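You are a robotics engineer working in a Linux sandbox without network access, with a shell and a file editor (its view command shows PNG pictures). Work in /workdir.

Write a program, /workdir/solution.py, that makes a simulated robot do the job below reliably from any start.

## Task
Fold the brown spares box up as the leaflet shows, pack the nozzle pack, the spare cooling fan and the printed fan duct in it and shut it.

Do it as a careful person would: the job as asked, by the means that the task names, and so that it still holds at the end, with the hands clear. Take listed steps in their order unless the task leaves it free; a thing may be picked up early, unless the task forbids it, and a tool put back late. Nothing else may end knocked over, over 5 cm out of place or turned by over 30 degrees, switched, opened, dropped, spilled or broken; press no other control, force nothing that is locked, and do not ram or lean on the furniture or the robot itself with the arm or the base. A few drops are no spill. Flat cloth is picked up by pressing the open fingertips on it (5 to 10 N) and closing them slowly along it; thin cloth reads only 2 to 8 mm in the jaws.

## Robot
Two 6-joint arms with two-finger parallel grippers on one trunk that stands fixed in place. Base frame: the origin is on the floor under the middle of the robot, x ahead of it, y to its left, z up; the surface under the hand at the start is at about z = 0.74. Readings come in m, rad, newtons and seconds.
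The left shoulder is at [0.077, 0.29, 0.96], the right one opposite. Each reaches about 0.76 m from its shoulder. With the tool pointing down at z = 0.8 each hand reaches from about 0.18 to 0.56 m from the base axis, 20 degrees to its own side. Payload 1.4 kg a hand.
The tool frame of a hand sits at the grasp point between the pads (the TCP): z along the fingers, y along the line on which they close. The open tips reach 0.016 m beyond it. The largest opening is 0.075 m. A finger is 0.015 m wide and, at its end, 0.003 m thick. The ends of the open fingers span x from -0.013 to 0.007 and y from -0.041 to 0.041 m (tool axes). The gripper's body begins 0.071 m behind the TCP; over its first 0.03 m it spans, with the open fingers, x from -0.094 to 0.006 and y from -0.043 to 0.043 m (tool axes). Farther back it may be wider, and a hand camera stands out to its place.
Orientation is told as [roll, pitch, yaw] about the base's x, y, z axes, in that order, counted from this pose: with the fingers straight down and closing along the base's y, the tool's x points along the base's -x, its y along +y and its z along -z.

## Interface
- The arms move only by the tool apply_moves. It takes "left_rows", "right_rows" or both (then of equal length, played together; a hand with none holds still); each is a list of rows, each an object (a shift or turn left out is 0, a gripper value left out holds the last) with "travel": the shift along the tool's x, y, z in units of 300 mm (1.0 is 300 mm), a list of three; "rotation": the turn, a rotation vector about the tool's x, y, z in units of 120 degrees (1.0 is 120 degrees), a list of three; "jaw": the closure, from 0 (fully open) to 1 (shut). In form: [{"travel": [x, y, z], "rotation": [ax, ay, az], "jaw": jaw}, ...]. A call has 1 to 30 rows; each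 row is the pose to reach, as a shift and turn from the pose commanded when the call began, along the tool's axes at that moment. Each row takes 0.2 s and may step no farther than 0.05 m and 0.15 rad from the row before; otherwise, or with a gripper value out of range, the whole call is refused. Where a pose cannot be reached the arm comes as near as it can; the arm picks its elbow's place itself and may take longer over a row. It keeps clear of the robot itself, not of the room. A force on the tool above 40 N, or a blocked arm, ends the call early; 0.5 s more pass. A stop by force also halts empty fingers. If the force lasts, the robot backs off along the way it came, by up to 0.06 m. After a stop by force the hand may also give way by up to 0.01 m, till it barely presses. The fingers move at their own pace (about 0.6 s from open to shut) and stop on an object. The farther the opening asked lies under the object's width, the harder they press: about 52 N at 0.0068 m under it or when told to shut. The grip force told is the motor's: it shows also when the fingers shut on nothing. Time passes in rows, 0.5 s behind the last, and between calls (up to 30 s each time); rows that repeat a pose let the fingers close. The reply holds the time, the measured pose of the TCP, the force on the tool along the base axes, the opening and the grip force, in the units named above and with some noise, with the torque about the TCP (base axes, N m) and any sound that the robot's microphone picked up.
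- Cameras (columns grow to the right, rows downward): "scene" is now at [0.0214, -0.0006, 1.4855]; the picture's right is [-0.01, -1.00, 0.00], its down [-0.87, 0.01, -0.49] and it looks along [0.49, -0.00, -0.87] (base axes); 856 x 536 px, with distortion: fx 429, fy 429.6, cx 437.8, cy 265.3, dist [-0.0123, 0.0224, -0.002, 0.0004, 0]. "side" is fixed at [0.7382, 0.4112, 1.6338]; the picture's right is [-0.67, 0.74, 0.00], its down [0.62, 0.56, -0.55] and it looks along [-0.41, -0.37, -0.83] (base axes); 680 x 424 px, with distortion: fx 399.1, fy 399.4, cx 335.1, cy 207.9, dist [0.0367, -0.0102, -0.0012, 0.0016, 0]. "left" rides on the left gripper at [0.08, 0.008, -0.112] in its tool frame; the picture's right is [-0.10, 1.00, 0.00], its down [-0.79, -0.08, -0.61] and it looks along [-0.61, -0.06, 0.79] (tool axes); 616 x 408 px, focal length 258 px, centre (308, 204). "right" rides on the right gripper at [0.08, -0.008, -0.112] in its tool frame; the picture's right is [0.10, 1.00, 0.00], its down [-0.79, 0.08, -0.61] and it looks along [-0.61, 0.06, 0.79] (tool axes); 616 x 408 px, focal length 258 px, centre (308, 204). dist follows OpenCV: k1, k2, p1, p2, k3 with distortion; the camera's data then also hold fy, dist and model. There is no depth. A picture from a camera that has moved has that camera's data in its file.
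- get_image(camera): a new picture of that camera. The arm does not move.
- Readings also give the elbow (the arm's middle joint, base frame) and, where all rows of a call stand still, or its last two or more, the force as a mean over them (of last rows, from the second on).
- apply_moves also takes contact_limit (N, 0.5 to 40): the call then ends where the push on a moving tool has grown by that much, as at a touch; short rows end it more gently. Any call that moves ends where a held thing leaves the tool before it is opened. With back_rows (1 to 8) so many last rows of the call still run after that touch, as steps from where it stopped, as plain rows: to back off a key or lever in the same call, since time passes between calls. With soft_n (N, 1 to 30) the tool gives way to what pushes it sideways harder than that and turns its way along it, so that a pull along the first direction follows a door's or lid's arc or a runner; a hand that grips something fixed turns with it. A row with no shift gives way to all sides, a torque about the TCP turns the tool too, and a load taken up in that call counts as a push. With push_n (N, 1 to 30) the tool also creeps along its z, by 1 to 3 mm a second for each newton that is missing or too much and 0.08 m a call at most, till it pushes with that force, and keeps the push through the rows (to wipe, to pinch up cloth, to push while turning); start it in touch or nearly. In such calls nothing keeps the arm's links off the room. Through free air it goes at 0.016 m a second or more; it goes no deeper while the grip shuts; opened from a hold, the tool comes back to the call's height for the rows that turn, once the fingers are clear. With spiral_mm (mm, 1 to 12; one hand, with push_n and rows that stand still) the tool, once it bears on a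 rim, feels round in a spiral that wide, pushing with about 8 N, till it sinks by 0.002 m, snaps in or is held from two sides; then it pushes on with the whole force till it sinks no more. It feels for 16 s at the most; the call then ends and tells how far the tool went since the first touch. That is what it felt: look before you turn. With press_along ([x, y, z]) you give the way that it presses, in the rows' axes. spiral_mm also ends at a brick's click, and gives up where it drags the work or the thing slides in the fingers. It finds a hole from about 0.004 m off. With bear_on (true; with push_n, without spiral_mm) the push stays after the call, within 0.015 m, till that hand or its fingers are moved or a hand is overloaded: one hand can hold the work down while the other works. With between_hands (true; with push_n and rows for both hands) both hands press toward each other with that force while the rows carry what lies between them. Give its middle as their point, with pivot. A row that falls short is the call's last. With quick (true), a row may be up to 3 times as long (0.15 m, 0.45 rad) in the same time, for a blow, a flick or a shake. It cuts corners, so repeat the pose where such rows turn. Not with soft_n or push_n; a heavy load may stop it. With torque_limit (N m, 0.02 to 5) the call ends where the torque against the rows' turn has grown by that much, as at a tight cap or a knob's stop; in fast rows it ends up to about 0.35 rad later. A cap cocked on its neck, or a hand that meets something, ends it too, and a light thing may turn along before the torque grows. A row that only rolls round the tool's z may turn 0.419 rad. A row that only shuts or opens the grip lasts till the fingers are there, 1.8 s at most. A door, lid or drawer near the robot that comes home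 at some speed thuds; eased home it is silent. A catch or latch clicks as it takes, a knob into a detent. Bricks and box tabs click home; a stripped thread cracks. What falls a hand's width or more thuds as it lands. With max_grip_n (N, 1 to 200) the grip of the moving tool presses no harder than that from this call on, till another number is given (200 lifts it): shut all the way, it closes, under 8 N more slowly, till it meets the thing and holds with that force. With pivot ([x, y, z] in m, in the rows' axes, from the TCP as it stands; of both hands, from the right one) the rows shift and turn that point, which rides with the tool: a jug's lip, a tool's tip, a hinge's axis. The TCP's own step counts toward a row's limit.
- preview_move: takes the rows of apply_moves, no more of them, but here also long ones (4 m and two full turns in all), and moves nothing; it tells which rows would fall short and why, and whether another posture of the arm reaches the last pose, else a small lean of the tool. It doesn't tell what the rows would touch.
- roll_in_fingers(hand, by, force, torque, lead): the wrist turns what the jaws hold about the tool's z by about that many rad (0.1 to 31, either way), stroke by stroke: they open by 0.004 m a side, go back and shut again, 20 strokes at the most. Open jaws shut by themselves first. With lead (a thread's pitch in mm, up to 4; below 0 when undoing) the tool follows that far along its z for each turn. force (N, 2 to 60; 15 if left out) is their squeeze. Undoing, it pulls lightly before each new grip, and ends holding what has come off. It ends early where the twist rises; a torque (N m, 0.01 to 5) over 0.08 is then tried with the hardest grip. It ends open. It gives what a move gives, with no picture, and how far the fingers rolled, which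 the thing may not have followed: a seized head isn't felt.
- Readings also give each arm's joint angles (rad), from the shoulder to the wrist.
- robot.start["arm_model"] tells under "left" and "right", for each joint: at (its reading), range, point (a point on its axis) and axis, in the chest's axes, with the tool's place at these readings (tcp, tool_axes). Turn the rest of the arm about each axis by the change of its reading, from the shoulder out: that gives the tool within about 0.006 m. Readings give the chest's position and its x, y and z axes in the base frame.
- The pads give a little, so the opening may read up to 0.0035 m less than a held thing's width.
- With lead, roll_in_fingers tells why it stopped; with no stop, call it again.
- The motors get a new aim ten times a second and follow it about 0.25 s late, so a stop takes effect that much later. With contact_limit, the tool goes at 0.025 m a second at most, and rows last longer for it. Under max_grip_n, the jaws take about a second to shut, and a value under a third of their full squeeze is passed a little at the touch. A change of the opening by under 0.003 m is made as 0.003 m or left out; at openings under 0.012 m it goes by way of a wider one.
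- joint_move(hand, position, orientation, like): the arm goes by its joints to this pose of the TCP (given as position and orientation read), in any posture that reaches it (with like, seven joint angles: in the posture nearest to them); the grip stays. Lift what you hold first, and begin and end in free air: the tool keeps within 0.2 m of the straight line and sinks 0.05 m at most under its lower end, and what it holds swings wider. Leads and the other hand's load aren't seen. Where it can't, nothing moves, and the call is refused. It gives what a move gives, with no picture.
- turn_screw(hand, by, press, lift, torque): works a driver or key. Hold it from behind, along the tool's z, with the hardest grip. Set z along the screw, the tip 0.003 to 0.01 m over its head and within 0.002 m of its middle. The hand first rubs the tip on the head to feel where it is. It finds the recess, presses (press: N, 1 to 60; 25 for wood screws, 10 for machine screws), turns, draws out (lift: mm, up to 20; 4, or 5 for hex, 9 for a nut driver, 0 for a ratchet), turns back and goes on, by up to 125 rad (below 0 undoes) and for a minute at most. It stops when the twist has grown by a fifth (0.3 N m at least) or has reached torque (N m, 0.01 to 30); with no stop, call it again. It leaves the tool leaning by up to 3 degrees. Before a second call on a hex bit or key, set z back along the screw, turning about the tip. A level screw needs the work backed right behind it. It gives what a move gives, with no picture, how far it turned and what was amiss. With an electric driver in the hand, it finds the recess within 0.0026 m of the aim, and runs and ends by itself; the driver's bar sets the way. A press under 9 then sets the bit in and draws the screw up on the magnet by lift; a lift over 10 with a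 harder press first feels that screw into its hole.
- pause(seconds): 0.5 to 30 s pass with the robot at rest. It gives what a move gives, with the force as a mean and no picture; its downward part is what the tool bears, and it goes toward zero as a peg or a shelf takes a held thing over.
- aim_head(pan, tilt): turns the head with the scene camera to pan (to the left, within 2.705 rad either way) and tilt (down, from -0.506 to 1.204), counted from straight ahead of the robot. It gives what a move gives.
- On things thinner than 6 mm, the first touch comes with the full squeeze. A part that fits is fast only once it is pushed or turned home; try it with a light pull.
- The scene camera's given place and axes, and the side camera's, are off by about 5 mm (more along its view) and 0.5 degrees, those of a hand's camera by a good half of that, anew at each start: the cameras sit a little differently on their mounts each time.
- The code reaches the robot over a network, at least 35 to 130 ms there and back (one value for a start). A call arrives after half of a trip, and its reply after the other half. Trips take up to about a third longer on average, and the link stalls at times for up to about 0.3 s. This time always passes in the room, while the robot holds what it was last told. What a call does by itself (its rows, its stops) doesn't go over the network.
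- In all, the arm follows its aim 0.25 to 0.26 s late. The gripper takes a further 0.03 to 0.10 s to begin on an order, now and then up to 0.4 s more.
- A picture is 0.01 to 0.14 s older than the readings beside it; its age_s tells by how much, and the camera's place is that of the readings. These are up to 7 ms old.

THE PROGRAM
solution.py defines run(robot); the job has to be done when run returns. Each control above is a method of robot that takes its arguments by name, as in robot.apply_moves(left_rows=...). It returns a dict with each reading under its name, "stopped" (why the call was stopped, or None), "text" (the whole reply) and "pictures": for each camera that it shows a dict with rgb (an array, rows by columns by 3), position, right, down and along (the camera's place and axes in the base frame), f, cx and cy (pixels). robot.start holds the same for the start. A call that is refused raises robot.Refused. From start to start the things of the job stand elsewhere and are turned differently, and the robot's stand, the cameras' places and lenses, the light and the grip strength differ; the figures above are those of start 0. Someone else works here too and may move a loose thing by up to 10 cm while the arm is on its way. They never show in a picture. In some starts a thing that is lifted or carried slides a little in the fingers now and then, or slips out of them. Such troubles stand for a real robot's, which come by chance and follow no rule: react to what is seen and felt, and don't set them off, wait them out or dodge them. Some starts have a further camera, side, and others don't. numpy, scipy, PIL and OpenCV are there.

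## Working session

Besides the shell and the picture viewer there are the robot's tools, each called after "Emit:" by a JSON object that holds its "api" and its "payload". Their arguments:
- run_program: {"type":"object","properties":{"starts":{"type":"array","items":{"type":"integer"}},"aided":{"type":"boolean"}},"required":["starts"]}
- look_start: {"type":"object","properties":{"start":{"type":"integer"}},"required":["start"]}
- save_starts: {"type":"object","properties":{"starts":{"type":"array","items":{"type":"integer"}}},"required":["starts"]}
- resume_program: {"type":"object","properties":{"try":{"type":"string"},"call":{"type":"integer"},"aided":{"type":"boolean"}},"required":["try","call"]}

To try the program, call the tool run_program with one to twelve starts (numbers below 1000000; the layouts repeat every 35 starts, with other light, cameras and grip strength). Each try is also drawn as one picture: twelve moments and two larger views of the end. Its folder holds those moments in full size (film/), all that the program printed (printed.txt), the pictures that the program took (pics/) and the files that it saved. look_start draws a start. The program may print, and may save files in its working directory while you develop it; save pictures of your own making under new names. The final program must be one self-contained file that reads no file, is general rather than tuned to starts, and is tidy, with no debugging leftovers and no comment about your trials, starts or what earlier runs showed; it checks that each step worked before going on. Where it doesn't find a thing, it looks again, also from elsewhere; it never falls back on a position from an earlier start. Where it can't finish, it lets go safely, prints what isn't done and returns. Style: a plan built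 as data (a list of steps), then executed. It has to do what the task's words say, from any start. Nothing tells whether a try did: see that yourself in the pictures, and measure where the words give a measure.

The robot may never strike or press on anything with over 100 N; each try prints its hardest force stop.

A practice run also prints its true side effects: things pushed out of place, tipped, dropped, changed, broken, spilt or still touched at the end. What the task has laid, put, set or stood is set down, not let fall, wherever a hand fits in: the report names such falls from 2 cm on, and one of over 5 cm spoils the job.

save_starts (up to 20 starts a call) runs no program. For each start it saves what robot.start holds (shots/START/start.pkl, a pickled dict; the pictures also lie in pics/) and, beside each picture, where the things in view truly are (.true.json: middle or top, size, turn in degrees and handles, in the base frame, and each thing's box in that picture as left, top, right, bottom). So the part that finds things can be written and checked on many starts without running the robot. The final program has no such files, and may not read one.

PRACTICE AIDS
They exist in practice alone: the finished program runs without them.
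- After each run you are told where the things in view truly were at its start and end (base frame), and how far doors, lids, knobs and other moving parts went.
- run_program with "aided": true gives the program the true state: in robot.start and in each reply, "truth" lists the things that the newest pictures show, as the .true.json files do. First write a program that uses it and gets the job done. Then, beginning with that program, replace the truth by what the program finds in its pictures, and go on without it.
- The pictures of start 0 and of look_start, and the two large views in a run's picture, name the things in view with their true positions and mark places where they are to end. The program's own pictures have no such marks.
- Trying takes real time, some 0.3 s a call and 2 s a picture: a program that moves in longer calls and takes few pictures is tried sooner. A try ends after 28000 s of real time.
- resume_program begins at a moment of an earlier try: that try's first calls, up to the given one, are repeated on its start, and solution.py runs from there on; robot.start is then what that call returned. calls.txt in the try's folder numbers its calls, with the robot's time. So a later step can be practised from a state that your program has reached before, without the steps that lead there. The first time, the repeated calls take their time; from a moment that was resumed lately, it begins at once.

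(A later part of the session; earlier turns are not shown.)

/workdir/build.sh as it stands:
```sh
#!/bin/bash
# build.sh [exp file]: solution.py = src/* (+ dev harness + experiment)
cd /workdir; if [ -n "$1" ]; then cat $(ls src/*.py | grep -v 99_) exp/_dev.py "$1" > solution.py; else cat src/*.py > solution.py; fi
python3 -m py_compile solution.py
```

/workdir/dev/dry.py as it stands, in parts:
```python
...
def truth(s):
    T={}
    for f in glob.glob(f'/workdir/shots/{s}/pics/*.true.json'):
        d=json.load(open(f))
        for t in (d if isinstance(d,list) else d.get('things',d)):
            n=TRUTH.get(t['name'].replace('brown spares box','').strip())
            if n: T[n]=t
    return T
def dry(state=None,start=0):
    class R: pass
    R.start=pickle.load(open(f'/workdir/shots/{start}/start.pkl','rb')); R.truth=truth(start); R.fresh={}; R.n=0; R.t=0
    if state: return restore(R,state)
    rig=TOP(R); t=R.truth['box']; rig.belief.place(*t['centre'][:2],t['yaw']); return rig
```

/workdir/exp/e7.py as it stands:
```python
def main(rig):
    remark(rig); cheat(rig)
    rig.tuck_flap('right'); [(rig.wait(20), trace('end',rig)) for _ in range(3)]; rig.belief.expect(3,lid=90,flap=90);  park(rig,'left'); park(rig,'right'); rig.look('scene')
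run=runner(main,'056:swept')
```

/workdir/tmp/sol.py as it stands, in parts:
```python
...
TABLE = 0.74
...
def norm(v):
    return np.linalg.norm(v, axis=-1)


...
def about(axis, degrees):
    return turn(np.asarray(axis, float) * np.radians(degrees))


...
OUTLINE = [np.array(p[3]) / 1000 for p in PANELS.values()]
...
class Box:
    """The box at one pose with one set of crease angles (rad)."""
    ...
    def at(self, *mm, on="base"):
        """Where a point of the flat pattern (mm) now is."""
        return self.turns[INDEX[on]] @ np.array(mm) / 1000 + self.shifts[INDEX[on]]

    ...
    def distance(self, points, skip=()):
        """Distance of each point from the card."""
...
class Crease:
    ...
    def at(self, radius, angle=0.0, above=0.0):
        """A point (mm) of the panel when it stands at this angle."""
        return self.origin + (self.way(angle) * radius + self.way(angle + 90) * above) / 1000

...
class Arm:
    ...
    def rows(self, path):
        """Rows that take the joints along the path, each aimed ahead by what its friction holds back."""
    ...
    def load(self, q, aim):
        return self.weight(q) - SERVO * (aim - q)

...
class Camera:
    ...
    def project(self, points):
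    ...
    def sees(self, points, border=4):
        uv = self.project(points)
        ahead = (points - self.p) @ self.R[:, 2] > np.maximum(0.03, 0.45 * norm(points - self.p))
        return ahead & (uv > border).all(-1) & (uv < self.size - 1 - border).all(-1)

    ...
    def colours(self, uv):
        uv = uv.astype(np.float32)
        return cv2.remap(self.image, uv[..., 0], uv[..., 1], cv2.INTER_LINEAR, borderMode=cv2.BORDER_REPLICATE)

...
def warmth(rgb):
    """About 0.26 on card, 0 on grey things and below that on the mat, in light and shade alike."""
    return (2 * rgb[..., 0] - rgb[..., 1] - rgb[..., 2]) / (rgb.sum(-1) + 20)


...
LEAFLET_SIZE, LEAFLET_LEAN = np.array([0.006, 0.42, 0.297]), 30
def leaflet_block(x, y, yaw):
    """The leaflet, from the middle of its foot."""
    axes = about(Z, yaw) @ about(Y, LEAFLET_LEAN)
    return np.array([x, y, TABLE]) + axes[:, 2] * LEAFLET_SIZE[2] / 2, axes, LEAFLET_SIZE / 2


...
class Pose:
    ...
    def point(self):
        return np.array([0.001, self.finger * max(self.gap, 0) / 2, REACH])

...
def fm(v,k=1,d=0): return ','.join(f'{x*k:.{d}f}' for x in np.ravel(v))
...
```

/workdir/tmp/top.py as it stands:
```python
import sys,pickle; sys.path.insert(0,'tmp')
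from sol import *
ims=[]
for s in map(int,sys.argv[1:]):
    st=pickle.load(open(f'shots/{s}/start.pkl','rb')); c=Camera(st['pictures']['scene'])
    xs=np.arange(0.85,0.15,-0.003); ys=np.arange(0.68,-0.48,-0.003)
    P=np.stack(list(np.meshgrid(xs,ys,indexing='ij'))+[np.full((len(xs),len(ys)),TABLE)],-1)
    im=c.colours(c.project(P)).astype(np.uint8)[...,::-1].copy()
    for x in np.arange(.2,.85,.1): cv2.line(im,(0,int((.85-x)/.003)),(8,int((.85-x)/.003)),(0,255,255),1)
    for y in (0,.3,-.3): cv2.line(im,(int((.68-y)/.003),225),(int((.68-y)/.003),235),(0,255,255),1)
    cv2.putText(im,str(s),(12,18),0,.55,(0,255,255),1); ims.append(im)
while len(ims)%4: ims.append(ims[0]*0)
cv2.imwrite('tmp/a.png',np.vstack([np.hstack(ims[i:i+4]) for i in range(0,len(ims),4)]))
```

View /workdir/tmp/a.png

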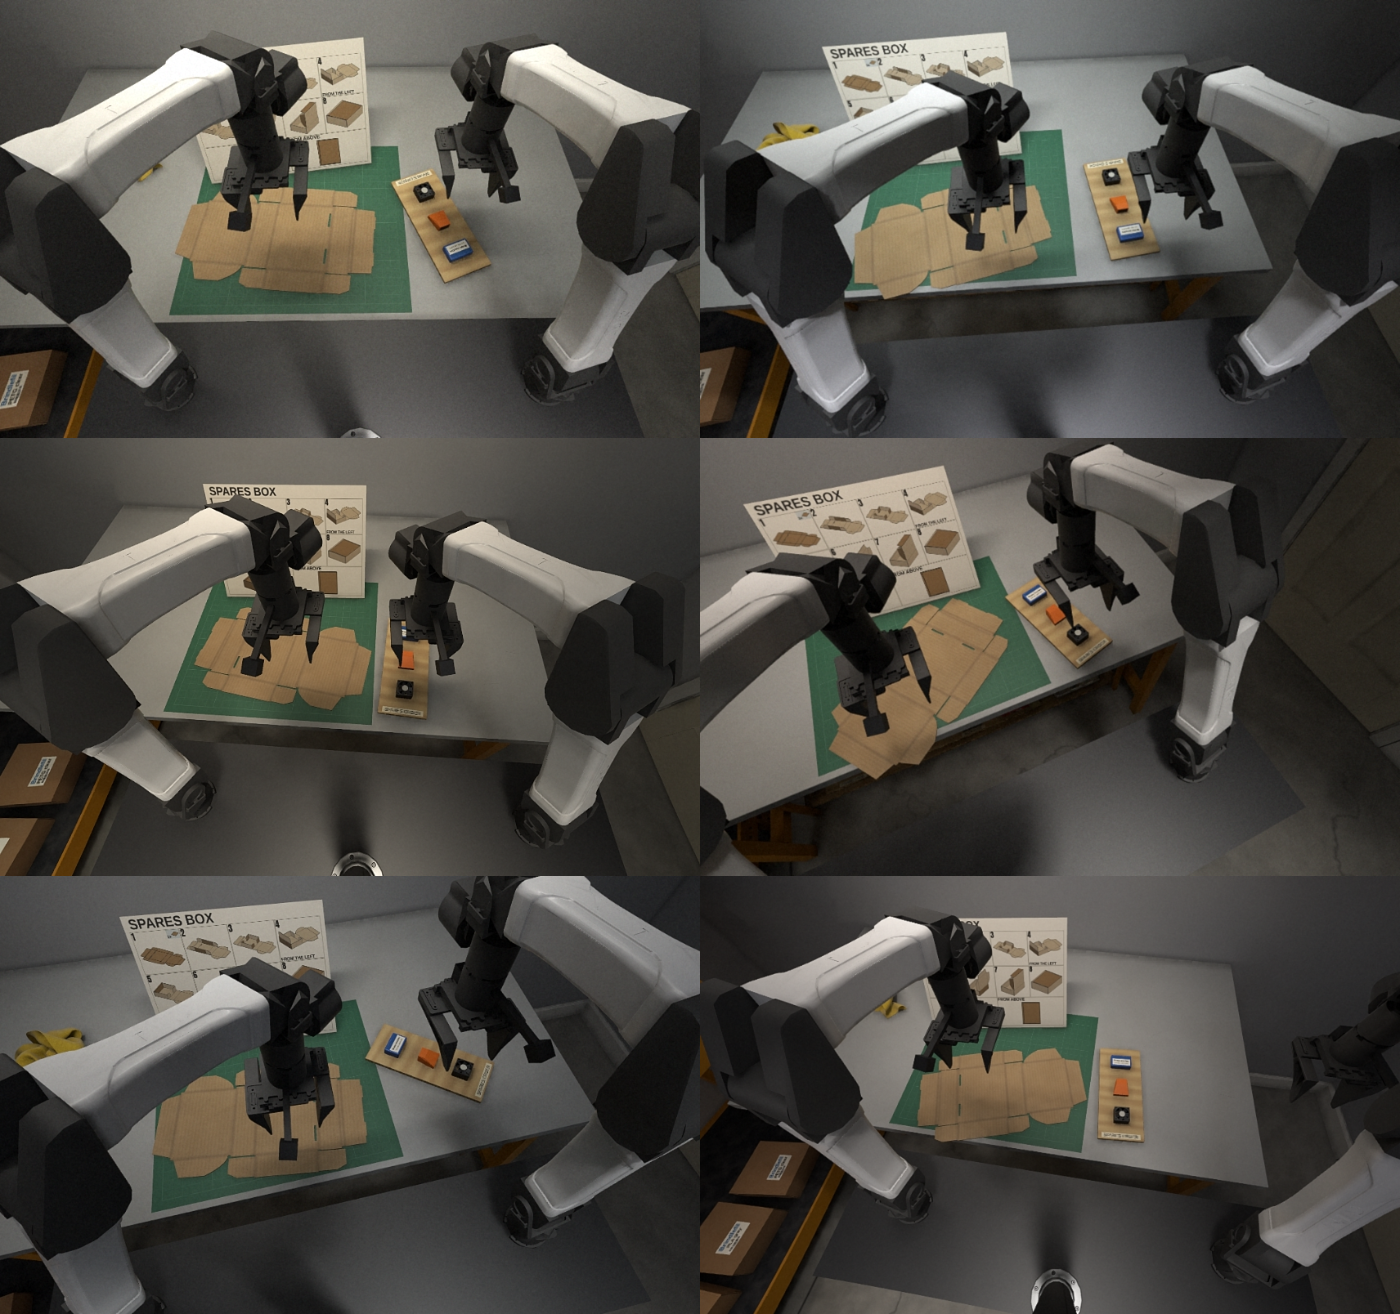

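```bash
cd /workdir && python3 - <<'E'
import sys; sys.path.insert(0,'dev')
from dry import *
import json
T=truth(0)
for k in ('box','pack','fan','duct'): print(T[k])
for f in sorted(glob.glob('/workdir/shots/0/pics/*scene.true.json')):
    d=json.load(open(f)); print([t['name'] for t in (d if isinstance(d,list) else d.get('things',d))])
for s in range(35):
    st=pickle.load(open(f'shots/{s}/start.pkl','rb')); T=truth(s)
    print(s,fm(st['head pan, tilt'],1,2),'|',fm(T['box']['centre'][:2],1,2),round(T['box']['yaw']),'|',*[f"{k} {fm(T[k]['centre'][:2],1,2)},{T[k]['yaw']:.0f}" for k in ('pack','duct','fan') if k in T])
E
python3 tmp/top.py 0 3 18 19 30 34 7 12
```

```text
{'name': 'brown spares box', 'centre': [0.389, 0.134, 0.741], 'size': [0.173, 0.138, 0.003], 'yaw': -5.0, 'tilt': 0, 'foot_top_z': [0.74, 0.743], 'box': [253, 83, 358, 195]}
{'name': 'nozzle pack', 'centre': [0.34, -0.228, 0.758], 'size': [0.058, 0.038, 0.018], 'yaw': 111.0, 'tilt': 0, 'foot_top_z': [0.749, 0.767], 'box': [12, 115, 72, 158]}
{'name': 'spare cooling fan', 'centre': [0.499, -0.167, 0.759], 'size': [0.04, 0.04, 0.02], 'yaw': 111.0, 'tilt': 0, 'foot_top_z': [0.749, 0.769], 'box': [117, 207, 157, 237]}
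{'name': 'printed fan duct', 'centre': [0.42, -0.198, 0.759], 'size': [0.042, 0.044, 0.02], 'yaw': 111.0, 'tilt': 0, 'foot_top_z': [0.749, 0.769], 'box': [71, 167, 120, 199]}
['brown spares box', 'nozzle pack', 'brown spares box inside', 'spare cooling fan', 'printed fan duct', 'spares order board', 'brown spares box left side', 'brown spares box left front ear', 'brown spares box left back ear', 'brown spares box front wall', 'brown spares box back wall', 'brown spares box inner wall', 'brown spares box wall top', 'brown spares box left lid wing', 'brown spares box right side', 'brown spares box lid']
0 -0.01,1.06 | 0.39,0.13 -5 | pack 0.34,-0.23,111 duct 0.42,-0.20,111 fan 0.50,-0.17,111
1 0.21,0.98 | 0.40,0.18 36 | pack 0.46,-0.19,83 duct 0.54,-0.20,83 fan 0.62,-0.21,83
2 0.03,0.96 | 0.51,0.16 13 | pack 0.51,-0.15,64 duct 0.59,-0.19,64 fan 0.67,-0.22,64
3 -0.07,1.04 | 0.45,0.17 13 | pack 0.40,-0.20,97 duct 0.48,-0.19,97 fan 0.57,-0.18,97
4 0.08,1.02 | 0.50,0.23 3 | pack 0.53,-0.10,-39 duct 0.48,-0.17,-39 fan 0.42,-0.24,-39
5 0.22,1.02 | 0.44,0.23 25 | pack 0.61,-0.17,-78 duct 0.53,-0.19,-78 fan 0.45,-0.20,-78
6 0.02,0.96 | 0.51,0.13 7 | pack 0.64,-0.33,151 duct 0.68,-0.25,151 fan 0.73,-0.18,151
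7 -0.14,1.04 | 0.41,0.11 -5 | pack 0.62,-0.17,-86 duct 0.54,-0.17,-86 fan 0.45,-0.18,-86
8 0.15,1.11 | 0.39,0.21 19 | pack 0.55,-0.09,-50 duct 0.48,-0.15,-50 fan 0.42,-0.20,-50
9 0.25,1.03 | 0.52,0.25 9 | pack 0.43,-0.13,121 duct 0.50,-0.08,121 fan 0.57,-0.04,121
10 0.33,0.92 | 0.45,0.24 3 | pack 0.38,-0.06,1 duct 0.38,-0.14,1 fan 0.38,-0.23,1
11 -0.24,1.05 | 0.39,0.12 13 | pack 0.53,-0.34,-171 duct 0.52,-0.25,-171 fan 0.51,-0.17,-171
12 0.09,0.99 | 0.45,0.29 16 | pack 0.47,-0.05,56 duct 0.54,-0.10,56 fan 0.61,-0.15,56
13 0.01,1.08 | 0.39,0.24 -25 | pack 0.50,-0.20,173 duct 0.51,-0.11,173 fan 0.52,-0.03,173
14 0.30,0.79 | 0.49,0.18 -2 | pack 0.73,-0.10,-86 duct 0.64,-0.11,-86 fan 0.56,-0.11,-86
15 0.15,0.97 | 0.49,0.17 -11 | pack 0.54,-0.12,73 duct 0.62,-0.14,73 fan 0.70,-0.17,73
16 0.61,1.14 | 0.44,0.34 22 | pack 0.51,-0.01,-35 duct 0.46,-0.08,-35 fan 0.41,-0.15,-35
17 -0.22,1.06 | 0.49,0.13 25 | pack 0.43,-0.17,25 duct 0.46,-0.24,25 fan 0.50,-0.32,25
18 0.07,1.05 | 0.44,0.29 171 | pack 0.52,-0.10,-94 duct 0.43,-0.10,-94 fan 0.35,-0.09,-94
19 -0.42,1.03 | 0.53,0.06 38 | pack 0.60,-0.23,-73 duct 0.52,-0.25,-73 fan 0.44,-0.28,-73
20 -0.09,0.95 | 0.38,0.15 21 | pack 0.48,-0.14,49 duct 0.55,-0.20,49 fan 0.61,-0.25,49
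21 -0.30,0.91 | 0.39,0.10 -22 | pack 0.47,-0.23,69 duct 0.55,-0.26,69 fan 0.63,-0.29,69
22 0.12,0.98 | 0.46,0.18 11 | pack 0.70,-0.15,-119 duct 0.62,-0.11,-119 fan 0.55,-0.07,-119
23 0.10,1.02 | 0.43,0.26 -28 | pack 0.56,-0.03,-45 duct 0.50,-0.09,-45 fan 0.44,-0.15,-45
24 0.03,1.01 | 0.51,0.24 -16 | pack 0.50,-0.07,14 duct 0.52,-0.15,14 fan 0.54,-0.23,14
25 0.17,0.82 | 0.46,0.15 28 | pack 0.70,-0.22,-93 duct 0.62,-0.22,-93 fan 0.54,-0.21,-93
26 -0.06,1.04 | 0.47,0.16 19 | pack 0.55,-0.16,-63 duct 0.47,-0.20,-63 fan 0.40,-0.24,-63
27 0.05,0.97 | 0.46,0.20 7 | pack 0.68,-0.13,-105 duct 0.59,-0.11,-105 fan 0.51,-0.09,-105
28 -0.07,1.00 | 0.43,0.15 26 | pack 0.38,-0.20,86 duct 0.46,-0.20,86 fan 0.55,-0.21,86
29 -0.10,1.02 | 0.46,0.16 -14 | pack 0.60,-0.19,-83 duct 0.51,-0.20,-83 fan 0.43,-0.21,-83
30 -0.23,1.06 | 0.41,0.06 -8 | pack 0.53,-0.22,-38 duct 0.48,-0.29,-38 fan 0.42,-0.36,-38
31 -0.04,0.95 | 0.40,0.18 17 | pack 0.40,-0.15,105 duct 0.48,-0.13,105 fan 0.56,-0.11,105
32 -0.24,1.07 | 0.42,0.04 -4 | pack 0.45,-0.39,-169 duct 0.44,-0.30,-169 fan 0.42,-0.22,-169
33 0.06,1.00 | 0.48,0.24 24 | pack 0.58,-0.07,-28 duct 0.54,-0.14,-28 fan 0.50,-0.21,-28
34 0.16,1.08 | 0.39,0.28 -163 | pack 0.54,-0.10,-86 duct 0.45,-0.10,-86 fan 0.37,-0.11,-86
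```

View /workdir/tmp/a.png

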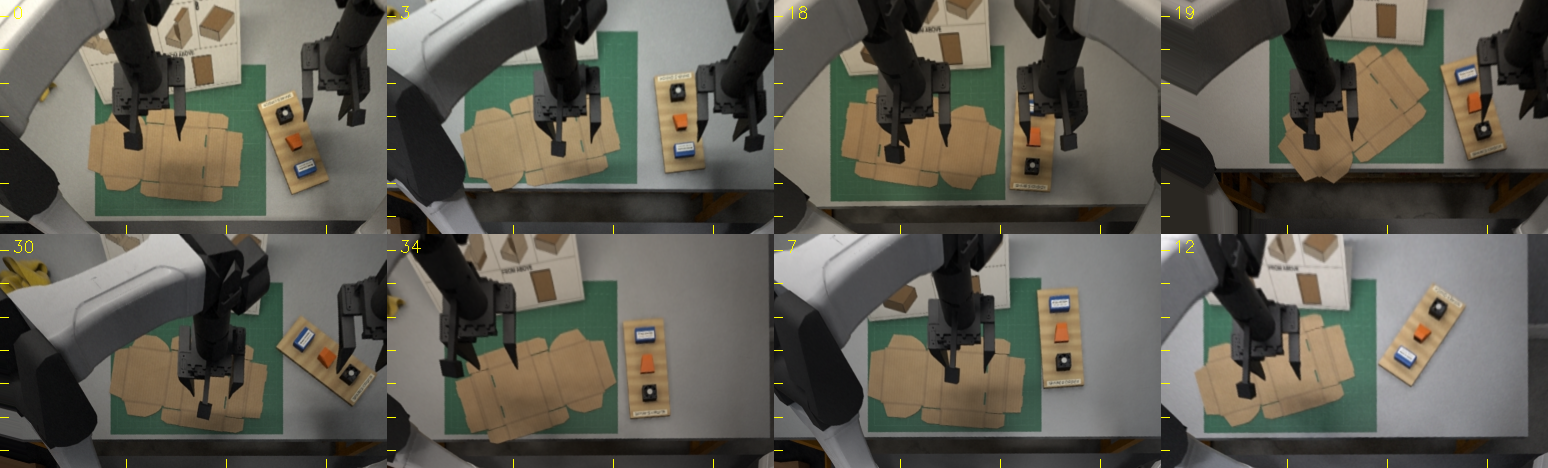

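```bash
cd /workdir && python3 - <<'E'
import sys; sys.path.insert(0,'dev')
from dry import *
ims=[]
for s in range(35):
    st=pickle.load(open(f'shots/{s}/start.pkl','rb')); T=truth(s); c=Camera(st['pictures']['right'])
    p=np.array(T['duct']['centre'])
    if c.sees(p[None],60)[0]:
        d=norm(p-c.p); u,v=c.project(p).astype(int); r=int(258*.06/d)
        if min(u,v)>r: ims.append((d,cv2.resize(st['pictures']['right']['rgb'][v-r:v+r,u-r:u+r][...,::-1],(240,240),interpolation=cv2.INTER_CUBIC)))
ims=[i for d,i in sorted(ims,key=lambda a:a[0])][:10]
cv2.imwrite('tmp/a.png',np.vstack([np.hstack(ims[:5]),np.hstack(ims[5:10])]))
for s in (0,6,10,14,19,25,28,34):
    st=pickle.load(open(f'shots/{s}/start.pkl','rb')); T=truth(s); c=Camera(st['pictures']['scene'])
    b=Box(T['box']['centre'],about(Z,T['box']['yaw']),np.zeros(15)); o=''
    for n,p in (('card',b.at(-60,-100,0)),('table',np.array(T['box']['centre'])+[-.1,-.6,0]),('duct',np.array(T['duct']['centre']))):
        rgb=c.colours(c.project(p[None,None]))[0,0]; o+=f' {n} {fm(rgb)} w{warmth(rgb):.2f}'
    print(s,o)
E
```

```text
0  card 130,105,74 w0.25 table 112,112,105 w0.02 duct 159,77,27 w0.75
6  card 143,120,89 w0.20 table 102,104,103 w-0.01 duct 182,92,36 w0.71
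10  card 102,85,63 w0.21 table 99,100,100 w-0.00 duct 149,71,24 w0.77
14  card 157,135,101 w0.19 table 98,99,99 w-0.01 duct 210,120,70 w0.55
19  card 148,118,82 w0.26 table 92,89,83 w0.04 duct 172,82,33 w0.75
25  card 17,14,10 w0.18 table 114,110,109 w0.03 duct 215,117,63 w0.60
28  card 149,119,91 w0.23 table 105,101,103 w0.02 duct 182,87,33 w0.76
34  card 136,109,78 w0.25 table 98,95,92 w0.03 duct 176,90,47 w0.65
```

View /workdir/tmp/a.png

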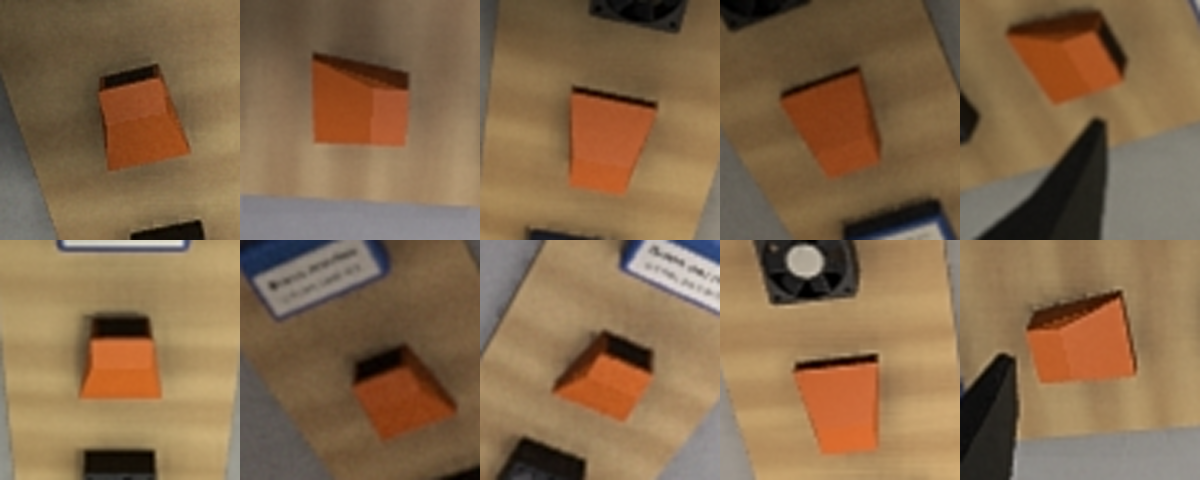

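```bash
cd /workdir && cat > src/47_find.py <<'E'
# ---------------------------------------------------------------- finding things

BOARD_SIZE = np.array([0.12, 0.29, 0.009])
SPARES = {"nozzle pack": np.array([0.058, 0.038, 0.018]),
          "cooling fan": np.array([0.040, 0.040, 0.020]),
          "fan duct": np.array([0.042, 0.044, 0.020])}


def rectangle(size):
    return np.array([(1, 1), (-1, 1), (-1, -1), (1, -1)]) * size[:2] / 2


class TopView:
    """A picture laid flat on a level plane, round a middle point."""

    def __init__(self, camera, middle, reach, pitch, hidden):
        self.pitch = pitch
        xs, ys = (np.arange(-r, r, pitch) for r in np.broadcast_to(reach, 2))
        self.points = middle + np.stack(np.broadcast_arrays(xs[:, None], ys, 0.0), -1)
        self.rgb = camera.colours(camera.project(self.points))
        covered = [hidden(camera.p, rows.reshape(-1, 3)) for rows in np.array_split(self.points, 8)]
        self.seen = camera.sees(self.points) & ~np.concatenate(covered).reshape(self.rgb.shape[:2])
        self.warmth, self.light = warmth(self.rgb), self.rgb.sum(-1)

    def shows_card(self):
        return (self.warmth > 0.13) & (self.warmth < 0.45)

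    def shows_mat(self):
        red, green, blue = np.moveaxis(self.rgb, -1, 0)
        return self.seen & (green > 1.25 * red + 4) & (green > 1.05 * blue)

    def shows(self, spare):
        red, _, blue = np.moveaxis(self.rgb, -1, 0)
        usual = np.percentile(self.light[self.seen], 70) if self.seen.any() else 0
        if spare == "fan duct":
            return self.warmth > 0.46
        shown = (blue > 1.35 * red + 8) & ~self.shows_mat() if spare == "nozzle pack" else self.light < 0.4 * usual
        size = int(0.028 / self.pitch) | 1
        return cv2.morphologyEx(shown.astype(np.uint8), cv2.MORPH_CLOSE, np.ones((size, size), np.uint8)) > 0

    def find(self, shown, outlines, yaws, band, allowed=True):
        """Where the outlines fit best with nothing like them in a band around: fit (up to 1), place and yaw."""
        half = int((max(norm(o).max() for o in outlines) + band) / self.pitch) + 1
        evidence = np.pad(np.where(shown, 1, -1) * self.seen, half).astype(np.float32)
        brush = cv2.getStructuringElement(cv2.MORPH_ELLIPSE, (2 * int(band / self.pitch) + 1,) * 2)
        best = -1, None, None
        for yaw in yaws:
            inside = np.zeros((2 * half + 1,) * 2, np.uint8)
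            for outline in outlines:
                pixels = outline @ about(Z, yaw)[1::-1, :2].T / self.pitch + half
                cv2.fillPoly(inside, [np.int32(pixels * 16)], 1, shift=4)
            around = cv2.dilate(inside, brush) - inside
            pattern = (inside / inside.sum() - around / around.sum()).astype(np.float32) / 2
            fit = np.where(allowed, cv2.matchTemplate(evidence, pattern, cv2.TM_CCORR), -1)
            if fit.max() > best[0]:
                best = fit.max(), self.points[fit > fit.max() - 0.002].mean(0), yaw
        return best


def find_leaflet(camera, near, hidden):
    """Contrast of the best-fitting leaflet outline, and the middle and yaw of its foot."""
    shares = np.linspace(-0.9, 0.9, 12)[:, None]
    sides = [(Y, Z), (Y, -Z), (Z, Y), (Z, -Y)]
    border = np.vstack([(shares * along + out) * LEAFLET_SIZE / 2 for along, out in sides])
    outward = np.repeat([out for _, out in sides], len(shares), 0)
    best = 0, (near[0] + 0.2, near[1], 0.0)
    for step, counts, offset in ((0.012, (12, 20, 10), 0.012), (0.004, (5, 5, 5), 0.005)):
        (x, y, yaw), best = best[1], (0, best[1])
        dx, dy, turns = (np.arange(-n, n + 1) * step for n in counts)
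        shifts = np.array(list(product(dx, dy, [0])))
        for turned in yaw + 330 * turns:
            middle, axes, _ = leaflet_block(x, y, turned)
            inside, outside = (camera.colours(camera.project(middle + shifts[:, None] + rim @ axes.T))[..., 0]
                               for rim in (border - offset * outward, border + offset * outward))
            contrast = np.clip((inside - outside) / (inside + outside + 20), -0.1, 0.12)
            score = (contrast * ~hidden(camera.p, middle + border @ axes.T)).mean(1)
            if score.max() > best[0]:
                best = score.max(), (*(shifts[score.argmax(), :2] + (x, y)), turned)
    return best


E
cat > tmp/f1.py <<'E'
import sys; sys.path.insert(0,'dev')
from dry import *
ims=[]; out={}
for s in range(35):
    rig=dry(start=s); T=rig.robot.truth; c=Camera(rig.robot.start['pictures']['scene']); t=time.time()
    v=TopView(c,np.array([.5,.1,TABLE]),(.4,.65),.004,rig.room.hides)
    f,p,yaw=v.find(v.shows_card(),OUTLINE,range(-180,180,4),.016)
    o=f"{s} blank {f:.2f} {fm((p-T['box']['centre'])[:2],1e3)} {(yaw-T['box']['yaw']+180)%360-180:.0f}"
    b=Box(p,about(Z,yaw),np.zeros(15)); 
    mat=v.points[v.shows_mat()]; edge=np.percentile(mat[:,0],1)
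    v.seen&=b.distance(v.points)>.008
    f,q,byaw=v.find(v.warmth>.13,[rectangle(BOARD_SIZE)],range(0,180,4),.012)
    o+=f" board {f:.2f} {fm((q-T['duct']['centre'])[:2],1e3)} {(byaw-T['duct']['yaw']+90)%180-90:.0f}"
    w=TopView(c,np.array([*q[:2],.759]),.22,.002,rig.room.hides)
    for n,k in zip(SPARES,('pack','fan','duct')):
        f,r,iy=w.find(w.shows(n),[rectangle(SPARES[n])],range(0,180,6),.008,w.points[...,0]>edge)
        if k in T: o+=f" {k} {f:.2f} {fm((r-T[k]['centre'])[:2],1e3)} {(iy-T[k]['yaw']+45)%90-45:.0f}"
    f,L=find_leaflet(c,p,rig.room.hides)
    print(o,f"| leaf {f:.3f} {fm(L,1,2)} edge {edge:.3f} {time.time()-t:.0f}s")
    out[s]=dict(leaf=L,edge=edge)
    im=c.image.astype(np.uint8)[...,::-1].copy(); m,ax,h=leaflet_block(*L)
    cv2.polylines(im,[np.int32(c.project(m+np.array([[0,1,1],[0,1,-1],[0,-1,-1],[0,-1,1]])*h@ax.T))],True,(0,0,255),3)
    ims.append(cv2.resize(im[:300,100:640],(216,120),interpolation=cv2.INTER_AREA))
pickle.dump(out,open('tmp/layouts.pkl','wb'))
cv2.imwrite('tmp/a.png',np.vstack([np.hstack(ims[i:i+7]) for i in range(0,35,7)]))
E
./build.sh exp/e7.py && python3 tmp/f1.py
```

```text
0 blank 0.76 -1,-4 1 board 0.71 4,0 1 pack 0.44 -4,0 9 fan 0.83 -5,-1 9 duct 0.89 -6,0 3 | leaf 0.060 0.57,0.17,7.92 edge 0.208 1s
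1 blank 0.64 3,-7 0 board 0.67 13,-4 1 pack 0.39 -4,-0 -23 fan 0.67 0,-1 1 duct 0.79 5,0 1 | leaf 0.062 0.63,0.18,0.00 edge 0.264 1s
2 blank 0.51 4,0 -1 board 0.69 7,-4 0 pack 0.39 -9,4 -4 fan 0.74 -7,1 2 duct 0.79 -1,-2 2 | leaf 0.064 0.71,0.27,-9.24 edge 0.360 1s
3 blank 0.46 -5,-6 -1 board 0.64 0,-7 -1 pack 0.42 -15,-3 -19 fan 0.76 -8,-6 5 duct 0.79 -8,-3 -1 | leaf 0.061 0.67,0.26,3.96 edge 0.304 1s
4 blank 0.53 -4,0 1 board 0.67 2,-1 -1 pack 0.27 5,9 9 fan 0.78 0,2 9 duct 0.88 0,3 3 | leaf 0.071 0.65,0.14,0.00 edge 0.308 1s
5 blank 0.55 0,-2 -1 board 0.70 2,-6 2 pack 0.86 4,-2 0 fan 0.71 1,-3 0 duct 0.72 -2,-2 -6 | leaf 0.064 0.66,0.21,5.28 edge 0.312 1s
6 blank 0.41 -9,8 1 board 0.38 84,983 61 pack 0.17 63,929 -7 fan 0.36 -26,1054 29 duct 0.46 -120,1185 5 | leaf 0.065 0.74,0.16,1.32 edge 0.352 1s
7 blank 0.61 5,-7 1 board 0.74 4,-7 -2 pack 0.88 7,-7 2 fan 0.77 4,-6 -4 duct 0.67 0,-3 2 | leaf 0.068 0.62,0.19,5.28 edge 0.260 1s
8 blank 0.74 1,-6 1 board 0.62 3,-12 -2 pack 0.24 6,-3 -10 fan 0.75 0,-8 -10 duct 0.78 1,-6 -4 | leaf 0.054 0.57,0.28,-1.32 edge 0.212 1s
9 blank 0.65 -7,5 -1 board 0.43 6,13 -1 pack 0.27 -28,1 -1 fan 0.58 -5,9 5 duct 0.23 -49,13 -43 | leaf 0.065 0.68,0.30,9.24 edge 0.304 1s
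10 blank 0.51 1,1 1 board 0.62 2,-3 -1 pack 0.38 0,1 -1 fan 0.23 -45,-31 -1 duct 0.77 -2,3 -1 | leaf 0.055 0.62,0.32,-1.32 edge 0.260 1s
11 blank 0.76 0,9 -1 board 0.74 5,-4 -1 pack 0.71 2,0 3 fan 0.83 0,2 3 duct 0.82 1,2 3 | leaf 0.046 0.61,0.17,3.96 edge 0.212 1s
12 blank 0.59 2,-1 0 board 0.78 7,-2 0 pack 0.41 -6,6 4 fan 0.78 1,0 4 duct 0.81 1,2 -8 | leaf 0.069 0.64,0.33,-5.28 edge 0.260 1s
13 blank 0.60 -13,-7 1 board 0.84 -10,-1 -1 pack 0.28 -15,-4 -5 fan 0.75 -17,-5 -5 duct 0.89 -16,-5 7 | leaf 0.005 0.68,0.46,-33.00 edge 0.252 1s
14 blank 0.45 -14,-7 6 board 0.74 -9,-1 -2 pack 0.79 -6,-3 2 fan 0.78 -8,0 8 duct 0.62 -7,-3 -22 | leaf 0.070 0.72,0.25,3.96 edge 0.352 1s
15 blank 0.36 -2,-7 3 board 0.43 10,-1 -1 pack 0.23 -88,-36 35 fan 0.52 -1,-2 -1 duct 0.28 12,20 -7 | leaf 0.067 0.73,0.20,-1.32 edge 0.360 1s
16 blank 0.35 3,-2 -2 board 0.72 1,-7 -1 pack 0.78 4,1 -1 fan 0.73 0,-1 5 duct 0.90 1,1 -1 | leaf 0.055 0.68,0.30,-18.48 edge 0.312 1s
17 blank 0.57 -2,0 -1 board 0.46 -236,370 -21 pack 0.22 -11,291 -37 fan 0.21 -66,443 41 duct 0.21 -33,360 -7 | leaf 0.071 0.70,0.21,-6.60 edge 0.308 1s
18 blank 0.58 -6,6 1 board 0.47 -6,5 2 pack 0.24 -61,38 34 fan 0.77 -2,0 -2 duct 0.44 -2,1 22 | leaf 0.057 0.65,0.24,1.32 edge 0.252 1s
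19 blank 0.55 6,0 2 board 0.55 5,-4 1 pack 0.70 9,-3 -5 fan 0.70 0,-3 -5 duct 0.40 5,6 31 | leaf 0.068 0.74,0.11,-6.60 edge 0.368 1s
20 blank 0.66 -5,1 -1 board 0.77 0,-5 -1 pack 0.34 -10,4 -19 fan 0.75 -4,-3 -1 duct 0.84 -4,-3 -1 | leaf 0.069 0.65,0.26,-7.92 edge 0.260 2s
21 blank 0.45 5,0 2 board 0.49 11,4 3 pack 0.39 0,3 -9 fan 0.35 2,6 -21 duct 0.60 11,2 -15 | leaf 0.068 0.63,0.12,11.88 edge 0.264 1s
22 blank 0.48 -1,-2 1 board 0.39 -5,-6 -1 pack 0.31 -5,2 -1 fan 0.78 -9,-3 -1 duct 0.22 -151,-28 -43 | leaf 0.080 0.67,0.24,7.92 edge 0.308 1s
23 blank 0.42 -14,-3 0 board 0.72 -13,-5 1 pack 0.84 -13,-1 -3 fan 0.66 -15,-1 15 duct 0.83 -15,-1 3 | leaf 0.060 0.65,0.32,3.96 edge 0.296 1s
24 blank 0.26 5,-397 72 board 0.32 -84,382 -26 pack 0.23 -64,186 -38 fan 0.31 43,355 10 duct 0.23 -91,266 -2 | leaf 0.039 0.75,0.05,2.64 edge 0.360 1s
25 blank 0.36 1,-3 0 board 0.61 0,3 -3 pack 0.81 -1,-2 -3 fan 0.76 -5,1 -3 duct 0.66 -6,2 -3 | leaf 0.078 0.69,0.12,5.28 edge 0.312 1s
26 blank 0.58 -6,-7 1 board 0.53 -10,-8 -1 pack 0.39 -4,-5 3 fan 0.47 -64,-38 39 duct 0.65 -10,-4 3 | leaf 0.075 0.66,0.27,-1.32 edge 0.304 1s
27 blank 0.70 0,-11 1 board 0.74 -1,-15 1 pack 0.77 -2,-16 -3 fan 0.71 -7,-12 -3 duct 0.61 5,-15 -9 | leaf 0.077 0.69,0.26,-5.28 edge 0.308 1s
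28 blank 0.55 -7,-5 -2 board 0.75 7,-1 2 pack 0.40 -10,4 -26 fan 0.76 -2,-1 -8 duct 0.81 -3,2 -2 | leaf 0.074 0.64,0.13,-5.28 edge 0.260 1s
29 blank 0.43 4,-18 10 board 0.76 14,0 -1 pack 0.90 20,2 -1 fan 0.76 14,1 5 duct 0.70 12,4 -1 | leaf 0.069 0.68,0.24,-15.84 edge 0.324 1s
30 blank 0.45 -6,-4 0 board 0.59 -8,-8 -2 pack 0.78 -6,-1 2 fan 0.56 -10,1 2 duct 0.75 -8,0 -4 | leaf 0.067 0.64,0.11,-3.96 edge 0.252 1s
31 blank 0.68 -3,13 -1 board 0.71 11,10 -1 pack 0.32 -9,6 15 fan 0.78 1,10 -3 duct 0.84 1,10 9 | leaf 0.056 0.64,0.24,6.60 edge 0.280 1s
32 blank 0.42 1,-2 0 board 0.54 2,1 1 pack 0.63 1,-6 1 fan 0.80 0,-5 1 duct 0.55 0,-3 1 | leaf 0.025 0.56,0.28,-42.24 edge 0.260 1s
33 blank 0.62 1,9 0 board 0.72 -2,-2 0 pack 0.79 -2,5 -2 fan 0.74 -10,5 4 duct 0.89 -4,4 -2 | leaf 0.059 0.70,0.26,-2.64 edge 0.308 1s
34 blank 0.79 -3,3 -1 board 0.74 -4,3 2 pack 0.87 0,4 2 fan 0.81 -3,4 2 duct 0.70 -6,6 2 | leaf 0.057 0.63,0.30,6.60 edge 0.260 2s
```

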